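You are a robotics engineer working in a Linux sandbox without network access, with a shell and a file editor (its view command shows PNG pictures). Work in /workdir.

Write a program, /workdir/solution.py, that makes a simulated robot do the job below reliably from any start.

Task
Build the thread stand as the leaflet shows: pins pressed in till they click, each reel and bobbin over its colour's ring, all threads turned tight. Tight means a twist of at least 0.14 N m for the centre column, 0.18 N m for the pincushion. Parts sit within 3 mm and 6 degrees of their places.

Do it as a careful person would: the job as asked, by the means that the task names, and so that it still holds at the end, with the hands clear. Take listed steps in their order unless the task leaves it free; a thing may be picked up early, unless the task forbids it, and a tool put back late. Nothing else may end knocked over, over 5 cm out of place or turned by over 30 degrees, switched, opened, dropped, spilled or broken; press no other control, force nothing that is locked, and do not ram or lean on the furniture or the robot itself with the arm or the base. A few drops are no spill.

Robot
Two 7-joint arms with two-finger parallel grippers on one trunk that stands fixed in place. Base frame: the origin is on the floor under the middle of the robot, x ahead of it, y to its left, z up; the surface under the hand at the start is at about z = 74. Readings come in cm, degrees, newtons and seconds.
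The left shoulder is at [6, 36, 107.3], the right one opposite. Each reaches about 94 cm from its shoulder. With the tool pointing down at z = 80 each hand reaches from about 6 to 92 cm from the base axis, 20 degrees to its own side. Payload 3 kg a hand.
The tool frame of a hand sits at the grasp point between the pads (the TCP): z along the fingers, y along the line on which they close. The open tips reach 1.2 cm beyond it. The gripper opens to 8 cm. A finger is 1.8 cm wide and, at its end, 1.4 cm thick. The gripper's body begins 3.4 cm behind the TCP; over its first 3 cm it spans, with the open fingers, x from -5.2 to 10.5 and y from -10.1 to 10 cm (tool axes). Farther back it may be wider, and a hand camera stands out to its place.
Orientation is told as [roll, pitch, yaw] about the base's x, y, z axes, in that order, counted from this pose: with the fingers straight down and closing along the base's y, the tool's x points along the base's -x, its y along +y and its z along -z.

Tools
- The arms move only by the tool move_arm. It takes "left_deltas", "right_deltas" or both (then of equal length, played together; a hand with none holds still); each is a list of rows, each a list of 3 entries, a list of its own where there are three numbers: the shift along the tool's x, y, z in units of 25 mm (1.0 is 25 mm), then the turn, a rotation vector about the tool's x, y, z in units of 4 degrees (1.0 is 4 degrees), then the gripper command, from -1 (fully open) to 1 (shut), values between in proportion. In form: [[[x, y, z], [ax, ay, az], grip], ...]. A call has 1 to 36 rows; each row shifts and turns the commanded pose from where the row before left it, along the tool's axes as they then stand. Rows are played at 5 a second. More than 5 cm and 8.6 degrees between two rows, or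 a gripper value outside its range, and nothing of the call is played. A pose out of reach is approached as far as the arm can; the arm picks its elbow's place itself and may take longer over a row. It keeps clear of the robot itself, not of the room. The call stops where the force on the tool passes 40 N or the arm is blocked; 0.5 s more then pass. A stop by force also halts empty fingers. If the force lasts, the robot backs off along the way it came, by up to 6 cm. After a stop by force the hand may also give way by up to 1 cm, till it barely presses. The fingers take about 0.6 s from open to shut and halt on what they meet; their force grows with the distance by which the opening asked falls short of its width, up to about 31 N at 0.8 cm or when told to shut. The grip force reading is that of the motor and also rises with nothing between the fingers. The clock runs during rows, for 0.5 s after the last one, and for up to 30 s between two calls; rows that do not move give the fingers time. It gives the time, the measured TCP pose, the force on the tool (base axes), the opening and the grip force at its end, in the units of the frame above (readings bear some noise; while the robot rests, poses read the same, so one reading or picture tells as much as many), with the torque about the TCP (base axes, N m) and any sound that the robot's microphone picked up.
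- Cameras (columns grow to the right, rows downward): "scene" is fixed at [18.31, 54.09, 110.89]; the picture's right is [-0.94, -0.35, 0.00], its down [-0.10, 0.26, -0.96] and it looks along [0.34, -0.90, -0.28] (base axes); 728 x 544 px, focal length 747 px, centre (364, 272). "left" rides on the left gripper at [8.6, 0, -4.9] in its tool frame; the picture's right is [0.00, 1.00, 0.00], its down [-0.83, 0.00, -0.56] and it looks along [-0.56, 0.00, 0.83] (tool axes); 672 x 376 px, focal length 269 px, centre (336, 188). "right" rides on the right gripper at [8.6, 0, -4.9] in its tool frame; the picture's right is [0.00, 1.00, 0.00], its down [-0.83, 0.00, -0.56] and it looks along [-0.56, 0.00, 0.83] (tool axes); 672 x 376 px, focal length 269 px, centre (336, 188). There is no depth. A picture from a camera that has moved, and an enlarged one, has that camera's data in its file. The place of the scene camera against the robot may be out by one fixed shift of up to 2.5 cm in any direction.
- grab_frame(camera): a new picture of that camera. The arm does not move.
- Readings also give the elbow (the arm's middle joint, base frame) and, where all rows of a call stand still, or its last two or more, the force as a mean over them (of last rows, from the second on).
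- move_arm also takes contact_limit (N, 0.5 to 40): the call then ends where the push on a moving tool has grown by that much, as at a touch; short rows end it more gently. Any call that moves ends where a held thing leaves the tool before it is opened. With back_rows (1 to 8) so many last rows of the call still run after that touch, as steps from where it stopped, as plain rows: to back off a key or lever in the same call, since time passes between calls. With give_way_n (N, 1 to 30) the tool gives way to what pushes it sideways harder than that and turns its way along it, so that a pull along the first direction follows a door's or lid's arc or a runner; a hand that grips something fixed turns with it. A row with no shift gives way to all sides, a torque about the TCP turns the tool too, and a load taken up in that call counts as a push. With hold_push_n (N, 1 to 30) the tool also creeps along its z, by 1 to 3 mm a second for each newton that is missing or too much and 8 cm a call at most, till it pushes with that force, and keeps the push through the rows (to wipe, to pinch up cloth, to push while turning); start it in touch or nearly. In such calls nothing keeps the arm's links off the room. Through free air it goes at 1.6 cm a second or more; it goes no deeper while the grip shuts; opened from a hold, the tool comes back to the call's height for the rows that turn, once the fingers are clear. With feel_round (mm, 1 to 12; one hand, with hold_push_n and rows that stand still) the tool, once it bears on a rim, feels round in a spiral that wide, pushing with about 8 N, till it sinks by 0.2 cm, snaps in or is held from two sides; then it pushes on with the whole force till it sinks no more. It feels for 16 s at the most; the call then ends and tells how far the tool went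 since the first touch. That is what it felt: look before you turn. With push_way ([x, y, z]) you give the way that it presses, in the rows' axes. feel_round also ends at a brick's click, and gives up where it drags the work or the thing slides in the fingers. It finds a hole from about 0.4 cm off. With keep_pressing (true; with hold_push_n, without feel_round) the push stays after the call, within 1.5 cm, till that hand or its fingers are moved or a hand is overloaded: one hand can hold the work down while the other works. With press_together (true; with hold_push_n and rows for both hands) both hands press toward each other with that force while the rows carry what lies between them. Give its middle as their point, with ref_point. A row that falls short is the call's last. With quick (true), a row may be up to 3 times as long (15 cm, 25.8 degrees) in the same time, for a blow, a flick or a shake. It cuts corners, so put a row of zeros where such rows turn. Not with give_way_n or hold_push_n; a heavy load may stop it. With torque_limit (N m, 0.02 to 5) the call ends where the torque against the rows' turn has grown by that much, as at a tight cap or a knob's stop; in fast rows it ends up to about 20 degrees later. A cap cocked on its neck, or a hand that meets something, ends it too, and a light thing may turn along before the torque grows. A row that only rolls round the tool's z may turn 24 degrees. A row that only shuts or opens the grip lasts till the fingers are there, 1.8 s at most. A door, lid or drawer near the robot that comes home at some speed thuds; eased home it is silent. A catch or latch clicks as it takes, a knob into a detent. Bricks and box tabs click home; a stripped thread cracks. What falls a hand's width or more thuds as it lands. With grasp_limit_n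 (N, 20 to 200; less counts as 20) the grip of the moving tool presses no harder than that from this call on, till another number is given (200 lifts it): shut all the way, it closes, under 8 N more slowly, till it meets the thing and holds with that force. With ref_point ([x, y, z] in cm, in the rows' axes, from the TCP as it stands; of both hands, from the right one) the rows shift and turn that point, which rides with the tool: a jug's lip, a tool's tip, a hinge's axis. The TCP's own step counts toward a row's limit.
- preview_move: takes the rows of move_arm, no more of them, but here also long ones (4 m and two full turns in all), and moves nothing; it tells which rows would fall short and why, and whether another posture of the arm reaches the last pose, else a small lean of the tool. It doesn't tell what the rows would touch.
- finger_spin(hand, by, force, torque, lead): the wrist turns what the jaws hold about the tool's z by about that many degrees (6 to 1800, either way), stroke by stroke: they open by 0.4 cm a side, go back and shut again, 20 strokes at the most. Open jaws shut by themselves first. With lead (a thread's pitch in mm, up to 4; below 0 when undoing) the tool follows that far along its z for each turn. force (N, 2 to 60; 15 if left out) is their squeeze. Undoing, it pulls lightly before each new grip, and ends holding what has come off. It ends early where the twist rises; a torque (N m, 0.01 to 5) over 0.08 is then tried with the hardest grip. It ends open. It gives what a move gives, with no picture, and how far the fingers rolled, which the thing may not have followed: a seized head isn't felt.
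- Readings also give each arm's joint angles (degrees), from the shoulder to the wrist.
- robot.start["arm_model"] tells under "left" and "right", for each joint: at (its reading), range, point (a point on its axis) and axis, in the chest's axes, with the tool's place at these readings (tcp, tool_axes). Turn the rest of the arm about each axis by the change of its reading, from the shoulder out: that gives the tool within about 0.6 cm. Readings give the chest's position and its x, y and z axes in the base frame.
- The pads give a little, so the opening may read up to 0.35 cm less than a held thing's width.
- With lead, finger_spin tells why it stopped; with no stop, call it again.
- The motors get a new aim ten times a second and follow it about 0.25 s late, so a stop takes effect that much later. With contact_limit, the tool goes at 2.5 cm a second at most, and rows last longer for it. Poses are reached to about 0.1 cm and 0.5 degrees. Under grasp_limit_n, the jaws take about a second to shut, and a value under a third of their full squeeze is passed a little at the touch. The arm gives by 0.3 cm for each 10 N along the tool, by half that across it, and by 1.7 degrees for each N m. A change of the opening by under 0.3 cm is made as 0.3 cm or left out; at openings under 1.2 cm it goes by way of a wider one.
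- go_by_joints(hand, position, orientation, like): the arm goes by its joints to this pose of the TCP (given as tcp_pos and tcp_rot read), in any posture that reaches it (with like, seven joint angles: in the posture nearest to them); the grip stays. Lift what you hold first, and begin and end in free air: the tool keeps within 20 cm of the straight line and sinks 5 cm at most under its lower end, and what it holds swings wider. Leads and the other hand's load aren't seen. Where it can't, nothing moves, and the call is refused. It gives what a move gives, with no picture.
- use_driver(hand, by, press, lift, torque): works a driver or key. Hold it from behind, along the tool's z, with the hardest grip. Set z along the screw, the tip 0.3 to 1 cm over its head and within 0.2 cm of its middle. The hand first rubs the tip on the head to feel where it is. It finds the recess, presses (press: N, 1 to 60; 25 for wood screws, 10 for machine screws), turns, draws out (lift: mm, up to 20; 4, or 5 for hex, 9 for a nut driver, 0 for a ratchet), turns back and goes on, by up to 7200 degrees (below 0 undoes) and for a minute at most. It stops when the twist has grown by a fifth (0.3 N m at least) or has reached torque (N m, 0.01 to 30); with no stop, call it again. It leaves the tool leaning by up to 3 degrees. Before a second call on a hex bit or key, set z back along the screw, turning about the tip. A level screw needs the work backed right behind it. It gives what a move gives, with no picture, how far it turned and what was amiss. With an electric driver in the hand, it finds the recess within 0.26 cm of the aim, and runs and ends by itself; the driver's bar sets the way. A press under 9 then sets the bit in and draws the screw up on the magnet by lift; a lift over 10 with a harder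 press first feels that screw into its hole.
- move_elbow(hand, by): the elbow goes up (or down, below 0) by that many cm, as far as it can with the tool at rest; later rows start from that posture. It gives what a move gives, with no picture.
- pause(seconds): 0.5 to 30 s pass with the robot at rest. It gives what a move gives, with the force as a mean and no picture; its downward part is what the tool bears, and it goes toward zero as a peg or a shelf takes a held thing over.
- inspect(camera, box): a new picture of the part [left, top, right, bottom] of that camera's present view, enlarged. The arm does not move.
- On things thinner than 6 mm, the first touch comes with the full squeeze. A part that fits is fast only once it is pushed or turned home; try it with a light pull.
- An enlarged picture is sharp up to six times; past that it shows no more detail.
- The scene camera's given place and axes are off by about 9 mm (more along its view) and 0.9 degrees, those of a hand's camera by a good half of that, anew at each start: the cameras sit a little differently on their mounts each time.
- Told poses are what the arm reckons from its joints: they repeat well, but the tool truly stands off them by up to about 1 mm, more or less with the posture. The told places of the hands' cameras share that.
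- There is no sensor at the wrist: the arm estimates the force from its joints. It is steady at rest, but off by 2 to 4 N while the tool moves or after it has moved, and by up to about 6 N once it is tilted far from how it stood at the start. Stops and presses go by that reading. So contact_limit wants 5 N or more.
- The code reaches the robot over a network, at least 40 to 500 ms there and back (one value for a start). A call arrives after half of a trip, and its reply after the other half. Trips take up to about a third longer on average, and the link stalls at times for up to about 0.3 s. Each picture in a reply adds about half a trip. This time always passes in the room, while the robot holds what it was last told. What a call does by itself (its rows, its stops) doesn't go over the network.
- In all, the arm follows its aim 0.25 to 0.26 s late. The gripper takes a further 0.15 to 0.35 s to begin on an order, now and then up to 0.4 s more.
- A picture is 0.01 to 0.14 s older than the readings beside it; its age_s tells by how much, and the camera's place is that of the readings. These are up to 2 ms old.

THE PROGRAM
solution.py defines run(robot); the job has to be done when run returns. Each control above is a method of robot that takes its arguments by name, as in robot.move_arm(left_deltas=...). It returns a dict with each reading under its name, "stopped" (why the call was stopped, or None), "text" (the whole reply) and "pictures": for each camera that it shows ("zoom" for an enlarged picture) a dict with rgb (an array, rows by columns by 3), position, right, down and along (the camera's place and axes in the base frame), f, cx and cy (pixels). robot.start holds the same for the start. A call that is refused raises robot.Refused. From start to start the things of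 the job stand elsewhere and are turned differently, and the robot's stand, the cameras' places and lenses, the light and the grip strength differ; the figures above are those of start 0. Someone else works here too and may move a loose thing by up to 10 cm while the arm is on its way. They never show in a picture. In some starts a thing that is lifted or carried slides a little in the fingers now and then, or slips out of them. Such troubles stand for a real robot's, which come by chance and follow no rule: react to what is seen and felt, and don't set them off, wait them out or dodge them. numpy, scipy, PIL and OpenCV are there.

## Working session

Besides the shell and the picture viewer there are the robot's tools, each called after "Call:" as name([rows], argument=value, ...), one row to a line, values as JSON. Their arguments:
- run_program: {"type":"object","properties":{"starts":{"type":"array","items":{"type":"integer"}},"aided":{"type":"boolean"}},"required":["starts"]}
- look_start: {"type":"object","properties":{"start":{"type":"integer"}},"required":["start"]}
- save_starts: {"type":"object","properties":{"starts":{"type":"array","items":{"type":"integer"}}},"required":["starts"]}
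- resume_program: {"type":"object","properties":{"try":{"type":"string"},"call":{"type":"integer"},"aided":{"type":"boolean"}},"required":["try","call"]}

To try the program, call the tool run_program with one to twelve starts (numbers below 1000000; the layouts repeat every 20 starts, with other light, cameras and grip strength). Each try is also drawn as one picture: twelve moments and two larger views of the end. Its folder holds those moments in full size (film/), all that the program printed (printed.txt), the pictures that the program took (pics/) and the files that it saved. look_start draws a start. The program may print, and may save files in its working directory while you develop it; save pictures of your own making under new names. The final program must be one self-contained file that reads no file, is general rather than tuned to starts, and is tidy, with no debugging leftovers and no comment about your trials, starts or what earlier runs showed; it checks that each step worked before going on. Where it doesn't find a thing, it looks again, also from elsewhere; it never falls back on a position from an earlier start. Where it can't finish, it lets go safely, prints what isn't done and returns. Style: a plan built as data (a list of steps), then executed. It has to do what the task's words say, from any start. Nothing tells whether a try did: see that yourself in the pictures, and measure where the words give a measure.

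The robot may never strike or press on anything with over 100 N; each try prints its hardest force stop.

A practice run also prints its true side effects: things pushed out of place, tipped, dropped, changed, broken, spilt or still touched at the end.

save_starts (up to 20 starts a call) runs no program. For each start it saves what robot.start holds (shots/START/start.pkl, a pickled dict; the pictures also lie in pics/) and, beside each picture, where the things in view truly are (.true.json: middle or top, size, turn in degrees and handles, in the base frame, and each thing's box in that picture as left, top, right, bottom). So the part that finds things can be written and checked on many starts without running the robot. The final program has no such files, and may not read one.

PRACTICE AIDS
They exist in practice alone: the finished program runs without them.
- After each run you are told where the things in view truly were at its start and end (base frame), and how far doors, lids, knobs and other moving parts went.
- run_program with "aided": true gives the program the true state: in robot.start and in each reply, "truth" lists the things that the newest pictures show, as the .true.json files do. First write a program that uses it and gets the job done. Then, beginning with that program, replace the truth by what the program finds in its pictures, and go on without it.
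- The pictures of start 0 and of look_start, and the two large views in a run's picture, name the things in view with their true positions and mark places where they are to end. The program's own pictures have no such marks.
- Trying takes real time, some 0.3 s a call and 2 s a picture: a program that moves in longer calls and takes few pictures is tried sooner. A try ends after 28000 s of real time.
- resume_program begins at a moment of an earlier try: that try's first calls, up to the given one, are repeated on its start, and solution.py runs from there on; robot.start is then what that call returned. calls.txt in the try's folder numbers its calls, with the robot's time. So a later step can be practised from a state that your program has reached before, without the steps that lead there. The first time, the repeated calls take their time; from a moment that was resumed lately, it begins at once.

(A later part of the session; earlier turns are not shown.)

```bash
cd /workdir && cat src/20_vision.py
```

```text
# ---------------------------------------------------------------- pictures

# Colour: middle and half width of its hues, and the range of its saturation.
PAINT = {"red": (4, 11, 0.42, 1), "yellow": (48, 9, 0.52, 1), "green": (118, 42, 0.24, 1),
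         "blue": (230, 25, 0.22, 1), "pink": (334, 18, 0.33, 1), "brass": (38, 7, 0.70, 1),
         "wood": (34, 8, 0.36, 0.70), "walnut": (19, 8, 0.40, 0.85), "paper": (0, 180, 0, 0.26)}
TABLE_TINT = np.array([1.13, 1.0, 0.76])

# How well a pose matches the pictures, in its edges and in its colours, and how much of it they show.
# Edges count in full only where ENOUGH of them are shown.
Match = namedtuple("Match", "edges colour shown")
ENOUGH = 0.7


class Picture:
    """One picture with its camera, corrected by the mount's error (a shift and a turn in camera axes)."""

    def __init__(self, shot, mount, balance, fingers):
        self.raw, self.fingers = np.asarray(shot["rgb"], np.float32), fingers
        self.size = np.array(self.raw.shape[1::-1])
        axes = np.column_stack([shot["right"], shot["down"], shot["along"]])
        self.told = Pose(shot["position"], Rotation.from_matrix(axes).as_matrix())
        self.focal, self.centre = shot["f"], np.array([shot["cx"], shot["cy"]]) - 0.5
        self.remount(mount)
        self.rebalance(balance)
        self.cover([])

    def remount(self, mount):
        camera = self.told @ Pose(mount[:3], spin(mount[3:]))
        self.eye, self.axes = camera.origin, camera.frame

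    def rebalance(self, balance):
        self.rgb, self.cache = cv2.GaussianBlur(self.raw * np.float32(balance), (0, 0), 0.7), {}

    def project(self, points):
        local = (points - self.eye) @ self.axes
        return self.centre + self.focal * local[..., :2] / np.maximum(local[..., 2:], 0.5), local[..., 2]

    def cover(self, things):
        """Notes, at half size, how far off the surfaces are that hide whatever lies behind them."""
        self.layers, self.nearest = {None: np.full(self.size[::-1] // 2 + 1, np.inf, np.float32)}, {}
        for thing in [*things, self.fingers]:
            pixels, depths = self.project(thing.skin)
            widths = thing.shape.spacing * self.focal / np.maximum(depths, 2)
            near = (depths > 2) & (np.abs(pixels - self.size / 2) < self.size / 2 + widths[:, None] / 2).all(1)
            if near.any():
                layer = self.layers[None].copy()
                columns, rows = (np.clip(pixels[near], 0, self.size) / 2).astype(int).T
                np.minimum.at(layer, (rows, columns), depths[near] + thing.shape.spacing)
                width = int(np.percentile(widths[near], 90) / 4) * 2 + 3
                self.layers[thing.name] = cv2.erode(layer, np.ones((width, width), np.uint8))

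    def cells(self, pixels, depths, name):
        """The flat indices of these pixels, and whether a point of the named thing can be seen there."""
        if name not in self.nearest:
            nearest = np.min([layer for key, layer in self.layers.items() if key != name], 0)
            self.nearest[name] = nearest.repeat(2, 0).repeat(2, 1)[:self.size[1], :self.size[0]].ravel()
        across, down = pixels[..., 0], pixels[..., 1]
        inside = (across > 2) & (down > 2) & (across < self.size[0] - 3) & (down < self.size[1] - 3) & (depths > 1)
        index = ((down + 0.5).astype(np.int32) * int(self.size[0]) + (across + 0.5).astype(np.int32)) * inside
        return index, inside & (depths < self.nearest[name][index])

    def shows(self, points, name):
        return self.cells(*self.project(points), name)[1]

    def likeness(self, colour):
        """How much each pixel looks like the colour, from 0 to 1."""
        if colour not in self.cache:
            hue, saturation, value = cv2.split(cv2.cvtColor(self.rgb / 255, cv2.COLOR_RGB2HSV))
            middle, width, low, high = PAINT[colour]
            self.cache[colour] = (ramp(np.abs(wrapped(hue - middle)), width + 6, width) * ramp(value, 0.03, 0.08)
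                                  * ramp(saturation, low - 0.12, low) * ramp(saturation, high + 0.12, high)).ravel()
        return self.cache[colour]

    def grain(self, blur):
        """The direction of the edge at each pixel as a doubled angle; its length tells how clear the edge is."""
        level = round(2 * np.log2(max(blur, 0.7)))
        if level not in self.cache:
            sigma = 2 ** (level / 2)
            red, green, blue = cv2.split(np.log(cv2.GaussianBlur(self.rgb, (0, 0), 0.5 * sigma) + 20))
            channels = cv2.merge([(red + green + blue) / 3, 2 * (red - green), 1.5 * (green - blue)])
            across, down = (cv2.Scharr(channels, -1, *order, scale=1 / 32) for order in ((1, 0), (0, 1)))
            xx, yy, xy = (cv2.GaussianBlur(dot(a, b), (0, 0), 0.8 * sigma)
                          for a, b in ((across, across), (down, down), (across, down)))
            energy = xx + yy + 4 * np.median(xx + yy) + (0.012 / sigma) ** 2
            self.cache[level] = ((yy - xx) / energy).ravel(), (-2 * xy / energy).ravel()
        return self.cache[level]

    def nearest_edges(self, pixels, normals, reach):
        """For each pixel, the offset along its normal to the strongest edge within reach, and how clear that is."""
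        offsets = np.arange(-np.ceil(reach) - 1.5, np.ceil(reach) + 1.6, 0.5)
        places = pixels[:, None] + normals[:, None] * offsets[:, None]
        tangents = (normals[:, ::-1] * [1, -1])[:, None]
        profile = np.mean([[map_coordinates(channel, (places + side * tangents).T[::-1], order=1, mode="nearest")
                            for channel in cv2.split(self.rgb)] for side in (-1, 0, 1)], 0).T
        strength, offsets = length(profile[:, 4:] - profile[:, :-4]), offsets[3:-3]
        left, peak, right = strength[:, :-2], strength[:, 1:-1], strength[:, 2:]
        worth = peak * ((peak >= left) & (peak > right)) / (1 + (offsets / reach) ** 2)
        best = np.arange(len(pixels)), worth.argmax(1)
        shift = 0.25 * (left[best] - right[best]) / np.minimum(left[best] - 2 * peak[best] + right[best], -1e-6)
        return offsets[best[1]] + np.clip(shift, -0.5, 0.5), ramp(worth[best], 2, 12)


def rate(thing, poses, pictures, coarseness, most=400):
    """The Match of the thing at each pose, using at most so many of its edge points."""
    shape, sums = thing.shape, np.zeros((4, len(poses)))
    centres = poses.at(shape.middle)
    for picture in pictures:
        pixels, depths = picture.project(centres)
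        margin = picture.focal * shape.size / np.maximum(depths[:, None], 1)
        near = np.flatnonzero((depths > 3) & ((pixels > -margin) & (pixels < picture.size + margin)).all(1))
        for first in range(0, len(near), 600000 // most):
            chunk = near[first:first + 600000 // most]
            cosine, sine = picture.grain(0.35 * coarseness * picture.focal / np.median(depths[near]))
            for members, frames, marks in shape.grouped_marks(poses[chunk], picture.eye):
                rows, some = chunk[members], slice(None, None, len(marks.points) // most + 1)
                into = np.float32(frames.swapaxes(1, 2) @ picture.axes)
                start = np.float32((poses.origin[rows] - picture.eye) @ picture.axes)[:, None]
                local = np.float32(np.vstack([marks.spots, marks.points[some]])) @ into + start
                flat = local[..., :2] / np.maximum(local[..., 2:], 0.5)
                index, seen = picture.cells(np.float32(picture.centre) + picture.focal * flat, local[..., 2], thing.name)
                count = len(marks.spots)
                for spot, colour in enumerate(marks.colours):
                    sums[0, rows] += picture.likeness(colour)[index[:, spot]] * seen[:, spot] / count
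                    sums[1, rows] += seen[:, spot] / count
                index, seen, tangents = index[:, count:], seen[:, count:], np.float32(marks.tangents[some]) @ into
                dx, dy = np.moveaxis(tangents[..., :2] - flat[:, count:] * tangents[..., 2:], -1, 0)
                agree = ((dx * dx - dy * dy) * cosine[index] + 2 * dx * dy * sine[index]) / (dx * dx + dy * dy + 1e-6)
                weights = marks.weights[some] / marks.weights[some].sum()
                sums[2, rows] += (agree * seen) @ weights
                sums[3, rows] += seen @ weights
    return Match(sums[2] / np.maximum(sums[3], ENOUGH * len(pictures) ** 0.4), (sums[0] + 0.05) / (sums[1] + 0.05), sums[3])


def judge(thing, pictures):
    return Match(*(value[0] for value in rate(thing, thing.pose[None], pictures, 0.1)))


def merit(match):
    return match.edges * (0.3 + 0.7 * match.colour)


def edge_misses(thing, picture, reach):
    """Pairs the thing's edges with those in the picture; gives a function that measures the misses at any pose."""
    scale = picture.focal / max(length(thing.centre - picture.eye), 4)
    marks = thing.shape.marks(thing.pose, picture.eye, np.clip(4 / scale, 0.08, 0.3))
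    seen = picture.shows(thing.pose.at(marks.points), thing.name)
    points = marks.points[seen]
    pixels = picture.project(thing.pose.at(points))[0]
    tangents = picture.project(thing.pose.at(points + 0.01 * marks.tangents[seen]))[0] - pixels
    normals, reach = unit(tangents[:, ::-1] * [1, -1]), max(1.5, reach * scale)
    offsets, clear = picture.nearest_edges(pixels, normals, reach)
    goals, weights = pixels + normals * offsets[:, None], np.sqrt(clear * marks.weights[seen])

    def misses(pose):
        miss = dot(picture.project(pose.at(points))[0] - goals, normals) / max(0.5, 0.3 * reach)
        return weights * np.sign(miss) * np.sqrt(np.log1p(miss * miss))

    return misses


def ways(shifts, turns=(0, 0, 0), frame=np.eye(3)):
    """The motions, along and about the frame's axes, that a fit may make; each is as large as is to be expected."""
    rows = np.diag(np.concatenate([shifts, turns]).astype(float))
    return (rows.reshape(6, 2, 3) @ frame.T).reshape(6, 6)[rows.any(1)]


def nudge(thing, motion):
    """The pose that shifts the thing, and turns it about its centre, by this motion."""
    return Pose(thing.centre + motion[:3], spin(motion[3:])) @ Pose(-thing.centre)


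def fit(thing, pictures, freedom, reaches=(0.25, 0.12, 0.06), riders=()):
    """The thing, moved in the ways of its freedom till its edges and its riders' lie on those in the pictures."""
    amounts = np.zeros(len(freedom))
    for reach in reaches:
        motion = nudge(thing, amounts @ freedom)
        pairs = [(member.pose, edge_misses(member.posed(motion @ member.pose), picture, reach))
                 for member in (thing, *riders) for picture in pictures]

        def all_misses(trial):
            moved = nudge(thing, trial @ freedom)
            return np.concatenate([trial] + [misses(moved @ pose) for pose, misses in pairs])

        amounts = least_squares(all_misses, amounts, max_nfev=12).x
    return thing.posed(nudge(thing, amounts @ freedom) @ thing.pose)


def search(thing, poses, pictures, coarseness, freedom, finalists=4):
    """The thing at the best of the poses, refined, with its merit; the poses lie about that coarseness apart."""
    for most, keep in ((12, 30000), (30, 2000)):
        if len(poses) > keep:
            match = rate(thing, poses, pictures, 1.5 * coarseness, most)
            poses = poses[np.argsort(-merit(match))[:keep]]
    merits, centres = merit(rate(thing, poses, pictures, coarseness)), poses.at(thing.shape.middle)
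    results = [(thing, 0.0)]
    while len(results) <= finalists and merits.max(initial=0) > max(0.1, 0.5 * max(score for _, score in results)):
        best = merits.argmax()
        rough = thing.posed(poses[best])
        showing = [picture for picture in pictures if picture.shows(rough.skin, thing.name).any()]
        found = fit(rough, showing, freedom, (coarseness, 0.5 * coarseness, 0.2 * coarseness, 0.05))
        results.append((found, merit(judge(found, pictures))))
        alike = np.einsum("nij,ij->n", poses.frame, poses.frame[best]) > 2.6
        merits[alike & (length(centres - centres[best]) < 2.5 * coarseness)] = 0
    return max(results, key=lambda result: result[1])


def resting(shape, places, frames, floor):
    """Poses with each frame, and the shape's middle over each place, that rest on a floor of this height."""
    frames = np.reshape(frames, (-1, 3, 3))
    offsets = -(frames @ shape.middle)
    offsets[:, 2] = floor - (shape.skin @ frames[:, 2].T).min(0)
    origins = np.column_stack([places, np.zeros(len(places))])[:, None] + offsets
    return Pose(origins.reshape(-1, 3), np.tile(frames, (len(places), 1, 1)))


def around(centre, reach, spacing):
    places = lattice(*[spread(-reach, reach, spacing)] * 2)
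    return centre[:2] + places[length(places) <= reach]


def calibrate(base, pictures):
    """The mount error of the camera that took these pictures of the base, and the base where it truly is."""
    rings = [(*place, DECK) for place in RINGS.values()]
    freedom = ways((2, 2, 0.02), (0, 0, 20))
    sightings = []
    for picture in pictures:
        poses = resting(BASE, around(base.centre, 3.5, 0.4), base.pose.frame @ turn("z", [-4, 0, 4]), TABLE)
        seen, score = search(base, poses, [picture], 0.5, ways((0.5, 0.5, 0.5), (0, 0, 5)), finalists=1)
        if score > 0.3:
            sightings.append((picture, picture.project(seen.pose.at(rings))[0]))
    if len(sightings) < 3:
        raise Trouble("too few pictures show the base's rings")

    def apply(trial):
        for picture in pictures:
            picture.remount(0.5 * trial[:6])
        return nudge(base, trial[6:] @ freedom) @ base.pose

    def ring_misses(trial):
        centres = apply(trial).at(rings)
        return np.concatenate([trial] + [(picture.project(centres)[0] - pixels).ravel() for picture, pixels in sightings])

    values = least_squares(ring_misses, np.zeros(10), loss="soft_l1").x
    for reach in (0.25, 0.12, 0.06):
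        moved = base.posed(apply(values))
        pairs = [edge_misses(moved, picture, reach) for picture, _ in sightings]

        def all_misses(trial):
            pose = apply(trial)
            return np.concatenate([trial] + [0.5 * misses(pose) for misses in pairs])

        values = least_squares(all_misses, values, max_nfev=20).x
    return 0.5 * values[:6], base.posed(apply(values))


def colour_balance(base, pictures):
    """The gains for red, green and blue that take the camera's cast out of the table round the base."""
    points = np.vstack([circle(radius, TABLE, 60) for radius in (13, 15, 17)]) + base.centre * LEVEL
    samples = []
    for picture in pictures:
        index, seen = picture.cells(*picture.project(points), "table")
        samples.append(picture.raw.reshape(-1, 3)[index[seen]] + 1)
    samples = np.vstack(samples)
    return np.clip(TABLE_TINT / np.median(samples / samples[:, 1:2], 0), 0.85, 1.18)
```

```bash
cd /workdir && cat src/30_arm.py src/40_bench.py
```

```text
# ---------------------------------------------------------------- the arms

DOWN = turn("y", 180)
CAMERA = Pose((8.6, 0, -4.93), turn("y", -34.2) @ turn("z", 90))
UPPER_ARM, FOREARM, ELBOW_OFFSET, WRIST_OFFSET, HAND_LENGTH = 31.6, 38.4, 8.25, 8.8, 20.7

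# The hand in the tool's axes, as ranges of x, |y| and z. A finger's y counts from its pad.
FINGER = [((-0.9, 0.9), (0, 1.4), (-0.7, 1.2)), ((-1, 1), (0.2, 2.1), (-2, -0.7)), ((-1, 1), (0.5, 2.7), (-3.4, -2))]
BODY = [((-2.2, 2.2), (-10.3, 10.3), (-5, -3.3)), ((-2.8, 2.8), (-10.4, 10.4), (-10, -5)),
        ((-5.6, 0), (-1.8, 1.8), (-8.4, -4.2)), ((7.1, 11.4), (-1.6, 1.6), (-8.1, -4.4)), ((0, 9), (-1.2, 1.2), (-13, -6)),
        ((-6, 6), (-9.8, 9.8), (-17, -9.8)), ((-7, 7), (-7, 7), (-28, -17))]
PLENTY = 2.5
EMPTY = 0.06
THREAD_PITCH = 1.25  # mm


def finger_boxes(opening):
    return [(x, np.add(y, opening / 2), z) for x, y, z in FINGER]


def fingers_at(tool, opening):
    skin = np.vstack([lattice(*(spread(low + 0.15, high - 0.15, 0.4) for low, high in box)) for box in finger_boxes(opening)])
    return Thing("fingers", Solid(np.vstack([skin, skin * [1, -1, 1]]), 0.45), tool)


def hand_frame(yaw, tilt):
    """Fingers down, turned by yaw; a tilt above zero swings the camera up over the fingers."""
    return turn("z", yaw) @ DOWN @ turn("y", tilt)


def upright(tools):
    return tools.axis[..., 2] < -0.9995


def yaw_of(tool):
    return bearing(tool.frame[..., 1]) - 90


def lowest(tools, boxes):
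    corners = np.vstack([lattice(*box) for box in boxes])
    return tools.height + (tools.frame[..., 2, :] @ np.vstack([corners, corners * [1, -1, 1]]).T).min(-1)


def hand_room(tools, opening, cloud, load=None):
    """How far the hand and its load stay from the table and from the cloud's points, at each tool pose."""
    room = np.minimum(lowest(tools, BODY) - TABLE, PLENTY)
    room[lowest(tools, finger_boxes(opening)) < TABLE + 0.1] = 0
    boxes = np.float32(finger_boxes(opening) + BODY)
    for index in range(len(tools)):
        local = np.float32((cloud - tools.origin[index]) @ tools.frame[index])
        near = local[(np.abs(local - np.float32([2.5, 0, -10])) < np.float32([13, 13.5, 22])).all(1)]
        x, y, z = near[:, 0], np.abs(near[:, 1]), near[:, 2]
        for (x0, x1), (y0, y1), (z0, z1) in boxes:
            gaps = np.maximum(np.maximum(np.maximum(x0 - x, x - x1), np.maximum(y0 - y, y - y1)), np.maximum(z0 - z, z - z1))
            room[index] = gaps.min(initial=room[index])
        if load:
            inside = (local - load.pose.origin) @ load.pose.frame - load.shape.middle
            gaps = np.maximum(length(inside[:, :2]) - load.shape.radius, np.abs(inside[:, 2]) - load.shape.height / 2)
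            room[index] = min(gaps.min(initial=room[index]), tools[index].at(load.skin)[:, 2].min() - TABLE)
    return room


def way(start, end, stride, swing=0):
    """Poses from start to end, a stride apart at most; the tool swings about the vertical on the way."""
    swing = wrapped(yaw_of(end) - yaw_of(start), swing)
    shift, rest = end.origin - start.origin, spin_of(start.frame.T @ turn("z", -swing) @ end.frame)
    count = int(max(length(shift), (abs(swing) + length(rest)) / 2.6) / stride) + 1
    shares = np.arange(1, count + 1)[:, None] / count
    return Pose(start.origin + shares * shift, turn("z", shares[:, 0] * swing) @ start.frame @ spin(shares * rest))


def apart(first, second):
    """The distance and the angle between two poses."""
    return length(first.origin - second.origin), length(spin_of(first.frame.swapaxes(-1, -2) @ second.frame))


class Arm:
    """One arm with its gripper and camera. Its aim is the pose that was last commanded."""

    def __init__(self, robot, side):
        self.robot, self.side = robot, side
        model = robot.start["arm_model"][side]
        self.shoulder = np.add(robot.start["chest position"], model["point"][0])
        self.limits = np.array([(-150, 150), (-90, 90), (-90, 90), (37, 167), (-125, 125), (14, 165),
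                                np.add(model["range"][6], (12, -12))])
        self.home = Pose((38, 1.4 * self.shoulder[1], 108), DOWN)
        lens = robot.start["pictures"][side]
        self.focal, self.view = lens["f"], 2 * np.array([lens["cx"], lens["cy"]])
        self.mount, self.balance = np.zeros(6), np.ones(3)
        self.opening, self.load = 8.0, None
        self.read(robot.start)
        self.aim, self.lens_offset = self.pose, (self.pose @ CAMERA).origin - lens["position"]

    def read(self, reply):
        frame = Rotation.from_euler("xyz", reply[f"{self.side}_tcp_rot"], degrees=True).as_matrix() @ DOWN
        self.pose, self.width = Pose(reply[f"{self.side}_tcp_pos"], frame), reply[f"{self.side}_grip_width"]

    def call(self, control, **arguments):
        try:
            reply = getattr(self.robot, control)(**arguments)
        except self.robot.Refused as refusal:
            self.aim = self.pose
            raise Trouble(f"the {self.side} arm refuses: {refusal}") from refusal
        self.read(reply)
        distance, angle = apart(self.pose, self.aim)
        if distance > 0.25 or angle > 1.2:
            self.aim = self.pose
        return reply

    def posture(self, tools):
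        """The joint angles that reach each pose with the elbow up, and points along the forearm."""
        flange, approach = tools.at((0, 0, -HAND_LENGTH)) - self.shoulder, tools.axis
        upper, lower = np.hypot(UPPER_ARM, ELBOW_OFFSET), np.hypot(FOREARM, ELBOW_OFFSET)
        upper_skew, lower_skew = np.arctan2(ELBOW_OFFSET, UPPER_ARM), np.arctan2(ELBOW_OFFSET, FOREARM)
        forearm = outward = unit(flange * LEVEL)
        for _ in range(10):
            guide = np.where(upright(tools)[..., None], outward, forearm)
            sideways = unit(guide - dot(guide, approach)[..., None] * approach)
            wrist = flange - WRIST_OFFSET * sideways
            bend = np.arccos(np.clip((dot(wrist, wrist) - upper ** 2 - lower ** 2) / (2 * upper * lower), -1, 1))
            lean = (np.radians(angle_between(wrist, UP)) - upper_skew
                    - np.arctan2(lower * np.sin(bend), upper + lower * np.cos(bend)))
            elbow = bend + upper_skew + lower_skew
            forearm = unit(wrist * LEVEL) * np.sin(lean + elbow)[..., None] + UP * np.cos(lean + elbow)[..., None]
        hinge = np.cross(sideways, approach)
        joints = [bearing(wrist), np.degrees(lean), 0 * lean, np.degrees(elbow),
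                  angle_about(forearm, np.cross(UP, unit(wrist * LEVEL)), hinge), angle_about(hinge, forearm, approach),
                  wrapped(angle_about(approach, hinge, tools.frame[..., 1]), self.limits[6].mean())]
        return np.stack(joints, -1), np.stack([self.shoulder + wrist - back * forearm for back in (0, 8, 16)], -2)

    def ease(self, tools, cloud):
        """By how many degrees the joints keep inside their limits; below zero if the forearm meets something."""
        joints, forearm = self.posture(tools)
        joints[..., 5] += 30 * upright(tools)  # An upright hand passes the straight wrist without a flip.
        margin = np.minimum(joints - self.limits[:, 0], self.limits[:, 1] - joints).min(-1)
        gaps = np.minimum(cKDTree(cloud).query(forearm, distance_upper_bound=10)[0], forearm[..., 2] - TABLE)
        return np.where(gaps.min(-1) > 8.5, margin, -90)

    def play(self, poses, openings=None, **options):
        """Commands the poses, a row each; gives the last reply."""
        grips = 1 - np.broadcast_to(self.opening if openings is None else openings, len(poses)) / 4
        for first in range(0, len(poses), 36):
            rows = []
            for index in range(first, min(first + 36, len(poses))):
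                step, self.aim = self.aim.inverse() @ poses[index], poses[index]
                rows.append([(step.origin / 2.5).tolist(), (spin_of(step.frame) / 4).tolist(), float(grips[index])])
            self.opening = 4 * (1 - rows[-1][2])
            reply = self.call("move_arm", **{f"{self.side}_deltas": rows}, **options)
            if reply["stopped"] or apart(self.pose, poses[index])[0] > 1.5:
                break
        if self.load and (reply["stopped"] or self.width < EMPTY):
            self.call("pause", seconds=0.8)
            if self.width < EMPTY:
                raise Slipped(self.unload())
        return reply

    def held(self):
        """The load at its pose in the room."""
        return self.load.posed(self.pose @ self.load.pose)

    def unload(self):
        part, self.load = self.held(), None
        return part

    def rest(self, rows, **options):
        return self.play(joined([self.aim] * rows), **options)

    def grip(self, opening):
        self.opening = opening
        self.rest(3)

    def glide(self, goal, stride=0.6, **options):
        """A short straight move that ends at rest."""
        return self.play(joined([way(self.aim, goal, stride), goal, goal]), **options)

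    def rise(self, height):
        if self.aim.height < height:
            self.glide(self.aim.raised(height - self.aim.height), 2)

    def dip(self, goal):
        """Comes to the goal from a little above it, so that the joints' friction always acts alike."""
        above = goal.raised(0.5)
        self.play(joined([way(self.aim, above, 0.6), above, goal, goal, goal]))

    def settle(self, goal, point=(0, 0, 0)):
        """Takes out the level miss between a point of the tool and its place at the goal."""
        for _ in range(3):
            miss = (goal.at(point) - self.pose.at(point)) * LEVEL
            if length(miss) < 0.045:
                break
            self.dip(self.aim.shifted(miss))

    def sweep(self, start, end, stride):
        """A way on which the wrist goes round the shoulder, so that the joints stay between their values at its ends."""
        ends = joined([start, end])
        joints, wrists = self.posture(ends)[0], ends.at((0, 0, -HAND_LENGTH)) - self.shoulder
        poses = joined([start, way(start, end, stride / 8, np.diff(joints[:, 0] - joints[:, 6])[0])])
        radii, bearings = (np.linspace(*values, len(poses)) for values in (length(wrists * LEVEL), bearing(wrists)))
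        wrists = self.shoulder + radii[:, None] * turn("z", bearings)[..., 0]
        poses = poses.shifted((wrists - poses.at((0, 0, -HAND_LENGTH))) * LEVEL)
        distances, angles = apart(poses[:-1], poses[1:])
        progress = np.cumsum(np.maximum(distances, angles / 2.6))
        marks = spread(0, progress[-1], stride)[1:-1]
        return joined([poses[1 + np.searchsorted(progress, marks)], end])

    def crossings(self, start, end, stride):
        """A sweep from start to end, and then one for which the hand is first set upright."""
        yield self.sweep(start, end, stride)
        first, second = (Pose(pose.origin - HAND_LENGTH * pose.axis * LEVEL, hand_frame(yaw_of(pose), 0)) for pose in (start, end))
        yield joined(self.sweep(*leg, stride) for leg in ((start, first), (first, second), (second, end)))

    def route(self, goal, cloud, opening):
        """The lowest clear way up, across and down to the goal, as these three legs."""
        slack = min(0, self.ease(self.aim, cloud)) - 6
        for height in min(self.aim.height, goal.height) + np.arange(0, 32, 1.2):
            start, end = (pose.raised(max(0, height - pose.height)) for pose in (self.aim, goal))
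            for across in self.crossings(start, end, 1.5):
                poses = joined([start, across])
                if (self.ease(poses, cloud).min() > slack and np.abs(np.diff(self.posture(poses)[0], axis=0)).max() < 40
                        and all(hand_room(poses, width, cloud, self.load).min() > 0.9 for width in {opening, self.opening})):
                    return way(self.aim, start, 1.2), across[(len(across) - 1) % 2::2], way(end, goal, 1.2)
        raise Trouble(f"the {self.side} arm finds no clear way")

    def travel(self, goal, cloud, opening=None):
        """Goes to the goal; the fingers change to the new opening once they are clear."""
        opening = self.opening if opening is None else opening
        for _ in range(2):
            up, across, down = self.route(goal, cloud, opening)
            poses = joined([up, up[-1], across, across[-1], down, goal, goal, goal])
            reply = self.play(poses, np.where(np.arange(len(poses)) <= len(up), self.opening, opening))
            distance, angle = apart(self.pose, goal)
            if distance < 0.5 and angle < 2.5:
                return
            if reply["stopped"]:
                self.glide(self.aim.raised(2))
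                raise Trouble(f"the {self.side} arm was stopped: {reply['stopped']}")
            self.untangle()
        raise Trouble(f"the {self.side} arm falls short of its goal")

    def untangle(self):
        """Brings the joints back into the posture that the plans count on, high over the bench."""
        self.rise(100)
        outward = unit((self.aim.origin - self.shoulder) * LEVEL)
        goal = Pose(self.shoulder + 48 * outward, hand_frame(bearing(outward), 0))
        self.call("go_by_joints", hand=self.side, position=goal.origin.tolist(),
                  orientation=[0, 0, float(bearing(outward))], like=self.posture(goal)[0].tolist())

    def screw(self, degrees, torque):
        """Turns what is between the fingers, following the thread; gives how far, and whether it met that torque."""
        rolled = 0
        for _ in range(int(np.ceil(abs(degrees) / 720))):
            reply = self.call("finger_spin", hand=self.side, by=float(np.copysign(720, degrees)), force=20, torque=torque,
                              lead=float(np.copysign(THREAD_PITCH, degrees)))
            rolled, self.opening = rolled + abs(reply["fingers rolled"]), self.width
            if reply["stopped"]:
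                return rolled, "torque" in reply["stopped"]
        return rolled, False

    def picture(self, points=None):
        """A picture of the whole view, or enlarged round these points."""
        if points is None:
            shot = self.robot.grab_frame(camera=self.side)["pictures"][self.side]
        else:
            local = (self.pose @ CAMERA).inverse().at(points)
            pixels = self.view / 2 + self.focal * local[:, :2] / np.maximum(local[:, 2:], 2)
            size = self.view * np.clip(((np.ptp(pixels, axis=0) + 40) / self.view).max(), 0.25, 1)
            corner = np.clip((pixels.min(0) + pixels.max(0) - size) / 2, 0, self.view - size)
            box = [int(value) for value in (*corner, *(corner + size))]
            shot = self.robot.inspect(camera=self.side, box=box)["pictures"]["zoom"]
        shot = dict(shot, position=shot["position"] + self.lens_offset)
        return Picture(shot, self.mount, self.balance, fingers_at(self.pose, self.width))


# ---------------------------------------------------------------- the bench

SLIDE, SLIDE_AND_TURN = ways((0.5, 0.5, 0)), ways((0.5, 0.5, 0), (0, 0, 5))
FOUND, GONE = 0.42, 0.22
SPINDLES = (PIN, STUD, PEG, COLUMN)


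def standing(pose):
    return pose.axis[2] > 0.95


def stances(shape):
    """The frames in which a turned shape can rest, the likeliest first: standing, lying and on its head."""
    slant = {PIN: 95.5, THIMBLE: 95, CUSHION: 77}.get(shape, 90)
    lying = turn("z", np.arange(0, 180 if shape.reversible else 360, 12 if shape.size > 2 else 20)) @ turn("y", slant)
    upright_frame, inverted = np.eye(3), turn("y", 180)
    special = {COLUMN: [lying, upright_frame], PIN: [lying, turn("z", np.arange(0, 360, 12)) @ turn("y", 60)],
               DISH: [upright_frame, inverted]}
    return special.get(shape, [upright_frame, lying] + [inverted] * (not shape.reversible))


def stud_end_settled(column, pictures):
    """The lying column, turned end for end if its stud shows better at the other end."""
    other = column.posed(column.pose @ Pose((0, 0, 8.5), turn("x", 180)))
    here, there = (judge(Thing(column.name, STUD, one.pose @ Pose((0, 0, 8.8))), pictures).edges for one in (column, other))
    return other if there > max(here + 0.1, 0.15) else column


class Bench:
    """What is where. Riders keep their pose on the base or on the rack; fixed ones can't shift on it."""

    def __init__(self, parts):
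        fittings = [Thing("base", BASE), Thing("rack", RACK), Thing("leaflet", LEAFLET), Thing("stud", STUD),
                    Thing("peg", PEG), Thing("next job", NEXT_JOB)]
        self.things = {thing.name: thing for thing in fittings + parts}
        self.riders = {"stud": ("base", Pose((*CENTRE, DECK))), "peg": ("base", Pose((*PEG_PLACE, DECK)))}
        self.fixed = {"stud", "peg"}
        self.last_seen, self.visited = {}, []

    def __getitem__(self, name):
        return self.things[name]

    def put(self, thing):
        self.things[thing.name] = thing
        for name, (carrier, pose) in self.riders.items():
            if carrier == thing.name:
                self.things[name] = self[name].posed(thing.pose and thing.pose @ pose)
        if thing.pose is not None:
            self.last_seen[thing.name] = thing.centre
            if isinstance(thing.shape, Turned) and thing.centre[2] < TABLE + 5:
                self.visited.append(thing.centre[:2])

    def mount(self, name, carrier, pose):
        self.riders[name] = carrier, pose
        self.put(self[carrier])
        self.last_seen[name] = self[name].centre

    def forget(self, name):
        self.riders.pop(name, None)
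        self.put(self[name].posed(None))

    def known(self):
        return [thing for thing in self.things.values() if thing.pose is not None]

    def lost(self):
        return [name for name, thing in self.things.items() if thing.pose is None and name not in self.riders]

    def loose(self):
        return [thing for thing in self.known() if isinstance(thing.shape, Turned) and thing.name not in self.riders]

    def copy(self):
        twin = Bench([])
        twin.things, twin.riders, twin.visited = dict(self.things), dict(self.riders), list(self.visited)
        return twin

    def cloud(self, *without):
        return np.vstack([np.zeros((1, 3))] + [thing.skin for thing in self.known() if thing.name not in without])

    def cover(self, pictures, *extra):
        for picture in pictures:
            picture.cover([*(thing for thing in self.known() if thing.shape is not NEXT_JOB), *extra])

    def over_deck(self, points):
        return (np.abs(self["base"].pose.inverse().at(points)[..., :2]) < (9.5, 6.6)).all(-1)

    def free_holes(self, carrier, places, height):
        poses = [self[carrier].pose @ Pose((*place, height - PIN_FOOT)) for place in places]
        pins = [thing.pose.origin for thing in self.known() if thing.shape is PIN]
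        return [pose for pose in poses if all(length((pose.origin - pin) * LEVEL) > 1 for pin in pins)]

    def stack_top(self, spindle):
        """The height up to which parts are stacked on the spindle."""
        tops = [thing.pose.height + thing.shape.height for thing in self.known() if thing.name in self.riders
                and thing.shape not in SPINDLES and length((thing.pose.origin - spindle.pose.origin) * LEVEL) < 0.5]
        return max(tops, default=spindle.pose.height + PIN_FOOT * (spindle.shape is PIN))

    def perches(self, shape):
        """The poses in which the shape may stick in a hole, or hang on a pin, a stud or the peg."""
        if shape is PIN:
            holes = self.free_holes("rack", RACK_HOLES, RACK_TOP) + self.free_holes("base", RINGS.values(), DECK)
            return [hole.raised(np.array([0, 0.3, 0.6])) for hole in holes]
        spindles = [thing for thing in self.known() if thing.name in self.riders and thing.shape in SPINDLES]
        stacks = [(thing, self.stack_top(thing) - thing.pose.height) for thing in spindles]
        return [thing.pose.raised(spread(top, thing.shape.height, 0.3)) for thing, top in stacks if top < thing.shape.height]

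    def trials(self, thing, centre, reach):
        """Sets of poses in which to look for the thing, the likeliest first, each with its coarseness and freedom."""
        shape = thing.shape
        if isinstance(shape, Board):
            yaws = {BASE: np.arange(0, 360, 7.5), RACK: np.arange(-90, 90, 6), LEAFLET: np.arange(-30, 31, 2.5)}[shape]
            coarseness = 1.0 if shape is LEAFLET else 0.75
            freedom = ways((1, 1, 0.02 if shape is RACK else 0.5), (0, 0, 5))
            yield resting(shape, around(centre, reach, coarseness), turn("z", yaws), TABLE), coarseness, freedom
            return
        perches = [poses for poses in self.perches(shape) if length(poses.origin[0, :2] - centre[:2]) < reach]
        if perches and thing.name in self.last_seen:
            yield joined(perches), 0.3, ways((0.1, 0.1, 0.4), (2, 2, 0))
        coarseness = 0.3 if shape is PIN else float(np.clip(0.3 * shape.size, 0.35, 0.7))
        places, others = around(centre, reach, coarseness), cKDTree(self.cloud(thing.name))
        on_deck = self.over_deck(np.insert(places, 2, TABLE, 1))
        for frames in stances(shape):
            for floor, spots in ((TABLE, places[~on_deck]), (TABLE + DECK, places[on_deck])):
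                poses = resting(shape, spots, frames, floor)
                gaps = others.query(poses.at(shape.middle), distance_upper_bound=3)[0]
                freedom = SLIDE if frames.ndim == 2 else ways((0.5, 0.5, 0.1), (2, 2, 5))
                yield poses[gaps > 0.3 * min(shape.radius, 1.5)], coarseness, freedom

    def seek(self, name, pictures, centre, reach):
        """Searches the pictures for the thing within reach of the centre; tells whether it was found."""
        self.forget(name)
        self.cover(pictures)
        best, to_beat = None, 0.7 * FOUND if self[name].shape is LEAFLET else FOUND
        for poses, coarseness, freedom in self.trials(self[name], centre, reach):
            found, score = search(self[name], poses, pictures, coarseness, freedom)
            if score > to_beat:
                best, to_beat = found, score + 0.05
            if to_beat > 0.65:
                break
        if best is None:
            return False
        if isinstance(best.shape, Board):
            best = best.posed(Pose(np.append(best.pose.origin[:2], TABLE), best.pose.frame))
        if best.shape is COLUMN and not standing(best.pose):
            best = stud_end_settled(best, pictures)
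        self.put(best)
        return True

    def refit(self, name, pictures, reach=1.0):
        """Corrects the thing's pose by the pictures; tells whether they show it near its known place."""
        thing = self[name]
        lying = isinstance(thing.shape, Board) or abs(thing.pose.axis[2]) < 0.95
        shifts = Pose(np.insert(around(np.zeros(3), reach, 0.25), 2, 0, 1))
        turns = [thing.pose.turned(turn("z", angle), thing.centre) for angle in ((-6, -3, 0, 3, 6) if lying else (0,))]
        poses = joined(shifts @ pose for pose in turns)
        found, score = search(thing, poses, pictures, 0.3, SLIDE_AND_TURN if lying else SLIDE, 2)
        if score < 0.75 * FOUND:
            return False
        self.put(stud_end_settled(found, pictures) if found.shape is COLUMN and lying else found)
        return True

    def missing(self, picture):
        """The names of the loose things that the picture should show but doesn't."""
        near = [thing for thing in [*self.loose(), self["rack"]] if length(thing.centre - picture.eye) < 32]
        matches = [(thing.name, judge(thing, [picture])) for thing in near]
        doubtful = [name for name, match in matches if match.shown > 0.75 and merit(match) < GONE]
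        return [name for name in doubtful if not self.refit(name, [picture])]

    def track_stand(self, picture):
        """Corrects the base's pose by its rings and by what is fixed on it; tells whether it is there."""
        base, riders = self["base"], sorted(self.fixed)
        self.put(fit(base, [picture], ways((0.3, 0.3, 0), (0, 0, 0.3)), (0.4, 0.2, 0.1, 0.05), [self[name] for name in riders]))
        edges, _, shown = np.array([judge(self[name], [picture]) for name in ["base"] + riders]).T
        weights = np.append(5, np.ones(len(riders)))
        there = weights @ shown < 0.5 or weights @ (edges * np.maximum(shown, ENOUGH)) > 0.3 * weights @ shown
        if not there:
            self.put(base)
        return there

    def free_spots(self, part):
        """Places on the table, among those where things have stood, with room to set the part down; best first."""
        visited = np.array(self.visited)
        places = lattice(*(spread(low, high, 1.5) for low, high in zip(visited.min(0), visited.max(0))))
        places = places[Delaunay(visited, qhull_options="QJ").find_simplex(places) >= 0]
        cloud = self.cloud(part.name)
        room = cKDTree(cloud[:, :2]).query(places)[0] - part.shape.radius
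        cost = length(places - part.centre[:2]) + length(places - self["base"].centre[:2]) - 5 * np.minimum(room, 6)
        spots = []
        for index in np.argsort(cost):
            if room[index] > 1.8 and all(length(places[index] - spot) > 7 for spot in spots):
                spots.append(places[index])
        return [np.append(spot, TABLE) for spot in spots[:8]]
```

```bash
cd /workdir && cat src/50_planner.py
```

```text
# ---------------------------------------------------------------- choosing grips

# Where the TCP goes on a part's axis when it stands, where it may go when it lies, how far beside
# the axis, the opening that clears the part, and the range of widths that tell it is held.
Grip = namedtuple("Grip", "top sides offsets opening widths")

# Where a part is to go: its pose there, how far above that it meets its pin or hole,
# the gaps that it may drop, and the most that the hand may slant against it.
Goal = namedtuple("Goal", "pose lead gaps steepest", defaults=[180])
Transfer = namedtuple("Transfer", "cost arm part goal pick")

SLANTS = [0] + [sign * size for size in (12, 22, 32, 45, 55, 65, 78, 90, 105, 120, 135) for sign in (1, -1)]
AZIMUTHS = Pose(frame=turn("z", np.arange(0, 360, 10)))
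HOVER = 4.0


def roll_of(tools):
    return np.abs(angle_between(tools.frame[..., 1], UP) - 90)


def too_slanted(load, goal):
    return angle_between(load.pose.axis, -UP) > goal.steepest + 3


def cost_of(transfer):
    return transfer.cost if transfer else np.inf


def holds(part, grip):
    """The ways to hold the part: how awkward, the hand's slant to its axis, the tool poses, and its pose in the tool."""
    pose, lean = part.pose, angle_between(part.pose.axis, UP)
    ends = [Pose(pose.origin, turn("z", bearing(pose.axis)) @ turn("y", lean))]
    if part.shape.reversible and lean > 45:
        ends = ends[:int(lean < 135)] + [ends[0] @ Pose(part.shape.height * UP, turn("x", 180))]
    floor = part.skin[:, 2].min()
    for end in ends:
        if 20 < lean < 160:
            spots = [(0.3 * index + rise, height, rise) for index, height in enumerate(grip.sides) for rise in (0, 0.6)]
        else:
            spots = [(0, grip.top if standing(end) else part.shape.height - grip.top, 0)]
        for (effort, height, rise), offset, slant in product(spots, grip.offsets, SLANTS):
            tools = end @ AZIMUTHS @ Pose((0, offset, height), hand_frame(0, slant))
            level = tools[np.argmin(roll_of(tools) + tools.axis[:, 2])]
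            level = level.raised(max(rise, floor + 0.17 - lowest(level, finger_boxes(grip.opening))))
            load = level.inverse() @ end
            tools = end @ AZIMUTHS @ load.inverse()
            tools = tools[(roll_of(tools) < 22) & (tools.axis[:, 2] < -0.6)]
            if len(tools) and hand_room(level[None], grip.opening, part.skin)[0] > 0.15:
                yield effort, slant, tools, load


class Planner:
    """Chooses the arm, the slant and the turn of the hand for moving a part. It shuns poses that have failed."""

    def __init__(self, bench, arms, grips):
        self.bench, self.arms, self.grips, self.shunned = bench, arms, grips, []

    def costs(self, tools, opening, cloud, rise, target):
        """For each arm and tool pose, what speaks against coming down to it from that rise with the target in sight."""
        cloud = cloud[cloud[:, 2] > lowest(tools, finger_boxes(opening) + BODY).min(initial=np.inf) - 0.1]
        ease = np.array([np.minimum(arm.ease(tools, cloud), arm.ease(tools.raised(rise), cloud)) for arm in self.arms])
        room = np.where((ease > 0).any(0), PLENTY, 0)
        for height in spread(0, rise, 2):
            open_ones = np.flatnonzero(room > 0.2)
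            room[open_ones] = np.minimum(room[open_ones], hand_room(tools[open_ones].raised(height), opening, cloud))
        rays = target + unit(tools.raised(rise).at(CAMERA.origin) - target)[:, None] * np.arange(2.5, 12, 0.5)[:, None]
        blind = cKDTree(cloud).query(rays, distance_upper_bound=1)[0].min(1) < 0.8
        costs = 1.5 / (0.2 + np.maximum(room, 0)) + 8 / (5 + np.clip(ease, 0, 45)) + 1.2 * blind + roll_of(tools) / 12
        for pose in self.shunned:
            distance, angle = apart(tools, pose)
            costs = costs + 2 * ((distance < 2) & (angle < 25))
        return np.where((room > 0.2) & (ease > 0), costs, np.inf)

    def placings(self, load, goal, grip, cloud):
        """The ways to put the load at the goal: tool poses, their gaps, and their cost for each arm."""
        tools = goal.pose @ AZIMUTHS @ load.inverse()
        tools = tools[(roll_of(tools) < 5) & (tools.axis[:, 2] < -0.25)]
        target = goal.pose.origin + goal.lead * UP
        costs = [self.costs(tools.raised(gap), grip.opening, cloud, goal.lead + 1.2 - gap, target) + 2 * gap for gap in goal.gaps]
        return joined(tools.raised(gap) for gap in goal.gaps), np.repeat(goal.gaps, len(tools)), np.hstack(costs)

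    def placing(self, arm, goal):
        """The best tool pose and gap for putting the arm's load at the goal, or None."""
        places, gaps, costs = self.placings(arm.load.pose, goal, self.grips[arm.load.name], self.bench.cloud())
        costs = costs[self.arms.index(arm)] + np.abs(wrapped(yaw_of(arm.aim) - yaw_of(places))) / 500
        if costs.min(initial=np.inf) < np.inf and not too_slanted(arm.load, goal):
            return places[costs.argmin()], gaps[costs.argmin()]

    def picks(self, part, grip, *ignored):
        """The feasible holds on the part, each with its cost for each arm and tool pose."""
        cloud, idle = self.bench.cloud(part.name, *ignored), np.array([[0], [6]])
        picks = [(effort + idle + self.costs(tools, grip.opening, cloud, HOVER, part.centre), slant, tools, load)
                 for effort, slant, tools, load in holds(part, grip)]
        return [pick for pick in picks if pick[0].min() < np.inf]

    def transfer(self, part, grip, goal, picks=None):
        """The best way to move the part to the goal in one grip, or None."""
        cloud, best = self.bench.cloud(part.name), None
        ideal = 90 if not standing(goal.pose) else 0 if standing(part.pose) else 45
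        picks = self.picks(part, grip) if picks is None else picks
        picks = [(costs + abs(abs(slant) - ideal) / 20 + (slant != ideal == 0), tools, load)
                 for costs, slant, tools, load in picks if abs(slant) <= goal.steepest]
        for pick_costs, tools, load in sorted(picks, key=lambda pick: pick[0].min()):
            if pick_costs.min() + 0.8 > cost_of(best):
                break
            places, _, place_costs = self.placings(load, goal, grip, cloud)
            swings = np.abs(wrapped(yaw_of(tools)[:, None] - yaw_of(places))) / 500
            total = pick_costs[:, :, None] + place_costs[:, None, :] + swings
            if total.min(initial=np.inf) < cost_of(best):
                arm, pick, _ = np.unravel_index(total.argmin(), total.shape)
                best = Transfer(total.min(), self.arms[arm], part.posed(tools[pick] @ load), goal, tools[pick])
        return best

    def stops(self, part):
        """Goals at which the part can be put down on its way: those where it stands, and those where it lies."""
        spots, cloud = self.bench.free_spots(part), cKDTree(self.bench.cloud(part.name)[:, :2])
        if part.shape is PIN:
            uprights = [Goal(hole, PIN_FOOT, (0.1,)) for hole in self.bench.free_holes("rack", RACK_HOLES, RACK_TOP)]
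        else:
            uprights = [Goal(Pose(spot), 0, (0, 0.25)) for spot in spots]
        beds = [resting(part.shape, spot[None, :2], turn("z", heading) @ turn("y", 90), TABLE)[0]
                for spot in spots for heading in (0, 50, -50, 100) if not standing(part.pose)]
        return uprights, [Goal(bed, 0, (0.1, 0.5)) for bed in beds if cloud.query(bed.at(part.shape.skin)[:, :2])[0].min() > 1.5]

    def relay(self, part, grip, onward):
        """The transfer to the best stop on the way, or None; onward tells the cost of going on with the part standing there."""
        picks, (uprights, beds) = self.picks(part, grip), self.stops(part)
        best, best_cost, patience = None, np.inf, 6
        for stop in uprights + beds:
            first, there = self.transfer(part, grip, stop, picks), part.posed(stop.pose)
            if cost_of(first) + 2 < best_cost:
                if standing(stop.pose):
                    cost = first.cost + onward(there)
                else:
                    again = self.picks(there, grip)
                    cost = first.cost + 3 + min(cost_of(self.transfer(there, grip, upright, again)) for upright in uprights[:3])
                best, best_cost = (first, cost) if cost < best_cost else (best, best_cost)
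            patience -= best is not None
            if best_cost < 6.5 or patience < 0:
                break
        return best

    def onward(self, grip, goal):
        return lambda part: cost_of(self.transfer(part, grip, goal))

    def next_move(self, part, goal):
        """The transfer that takes the part to its goal or nearer to it, or else takes a neighbour out of its way."""
        grip = self.grips[part.name]
        move = self.transfer(part, grip, goal) or self.relay(part, grip, self.onward(grip, goal))
        for neighbour in sorted(self.bench.loose(), key=lambda thing: length(thing.centre - part.centre))[1:4]:
            if not move and neighbour.name in self.grips and self.picks(part, grip, neighbour.name):
                move = self.relay(neighbour, self.grips[neighbour.name], lambda there: max(0, 18 - length(there.centre - part.centre)))
        if not move:
            raise Trouble(f"no grip on the {part.name} leads to its place")
        return move

    def viewpoint(self, arm, target, distance, yaw, tilt):
        """The free pose, nearest to the one wished for, from which the arm's camera looks at the target."""
        changes = lattice([0, 4, 8, 14, 22], np.arange(-180, 180, 20), [0, -10, 10, -20, 20, -35, -50])
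        changes = changes[np.argsort(np.abs(changes) @ [1 / 4, 1 / 25, 1 / 10], kind="stable")]
        hands = Pose(frame=hand_frame(yaw + changes[:, 1], tilt + changes[:, 2]))
        cameras = hands @ CAMERA
        tools = hands.shifted(target - (distance + changes[:, :1]) * cameras.axis - cameras.origin)
        cloud = self.bench.cloud()
        for index in np.flatnonzero((arm.ease(tools, cloud) > 6) & (tools.height > TABLE + 10) & (cameras.axis[:, 2] < -0.45)):
            if hand_room(tools[index:index + 1], arm.opening, cloud)[0] > 2:
                return tools[index]
        raise Trouble(f"the {arm.side} arm finds no place to look from")
```

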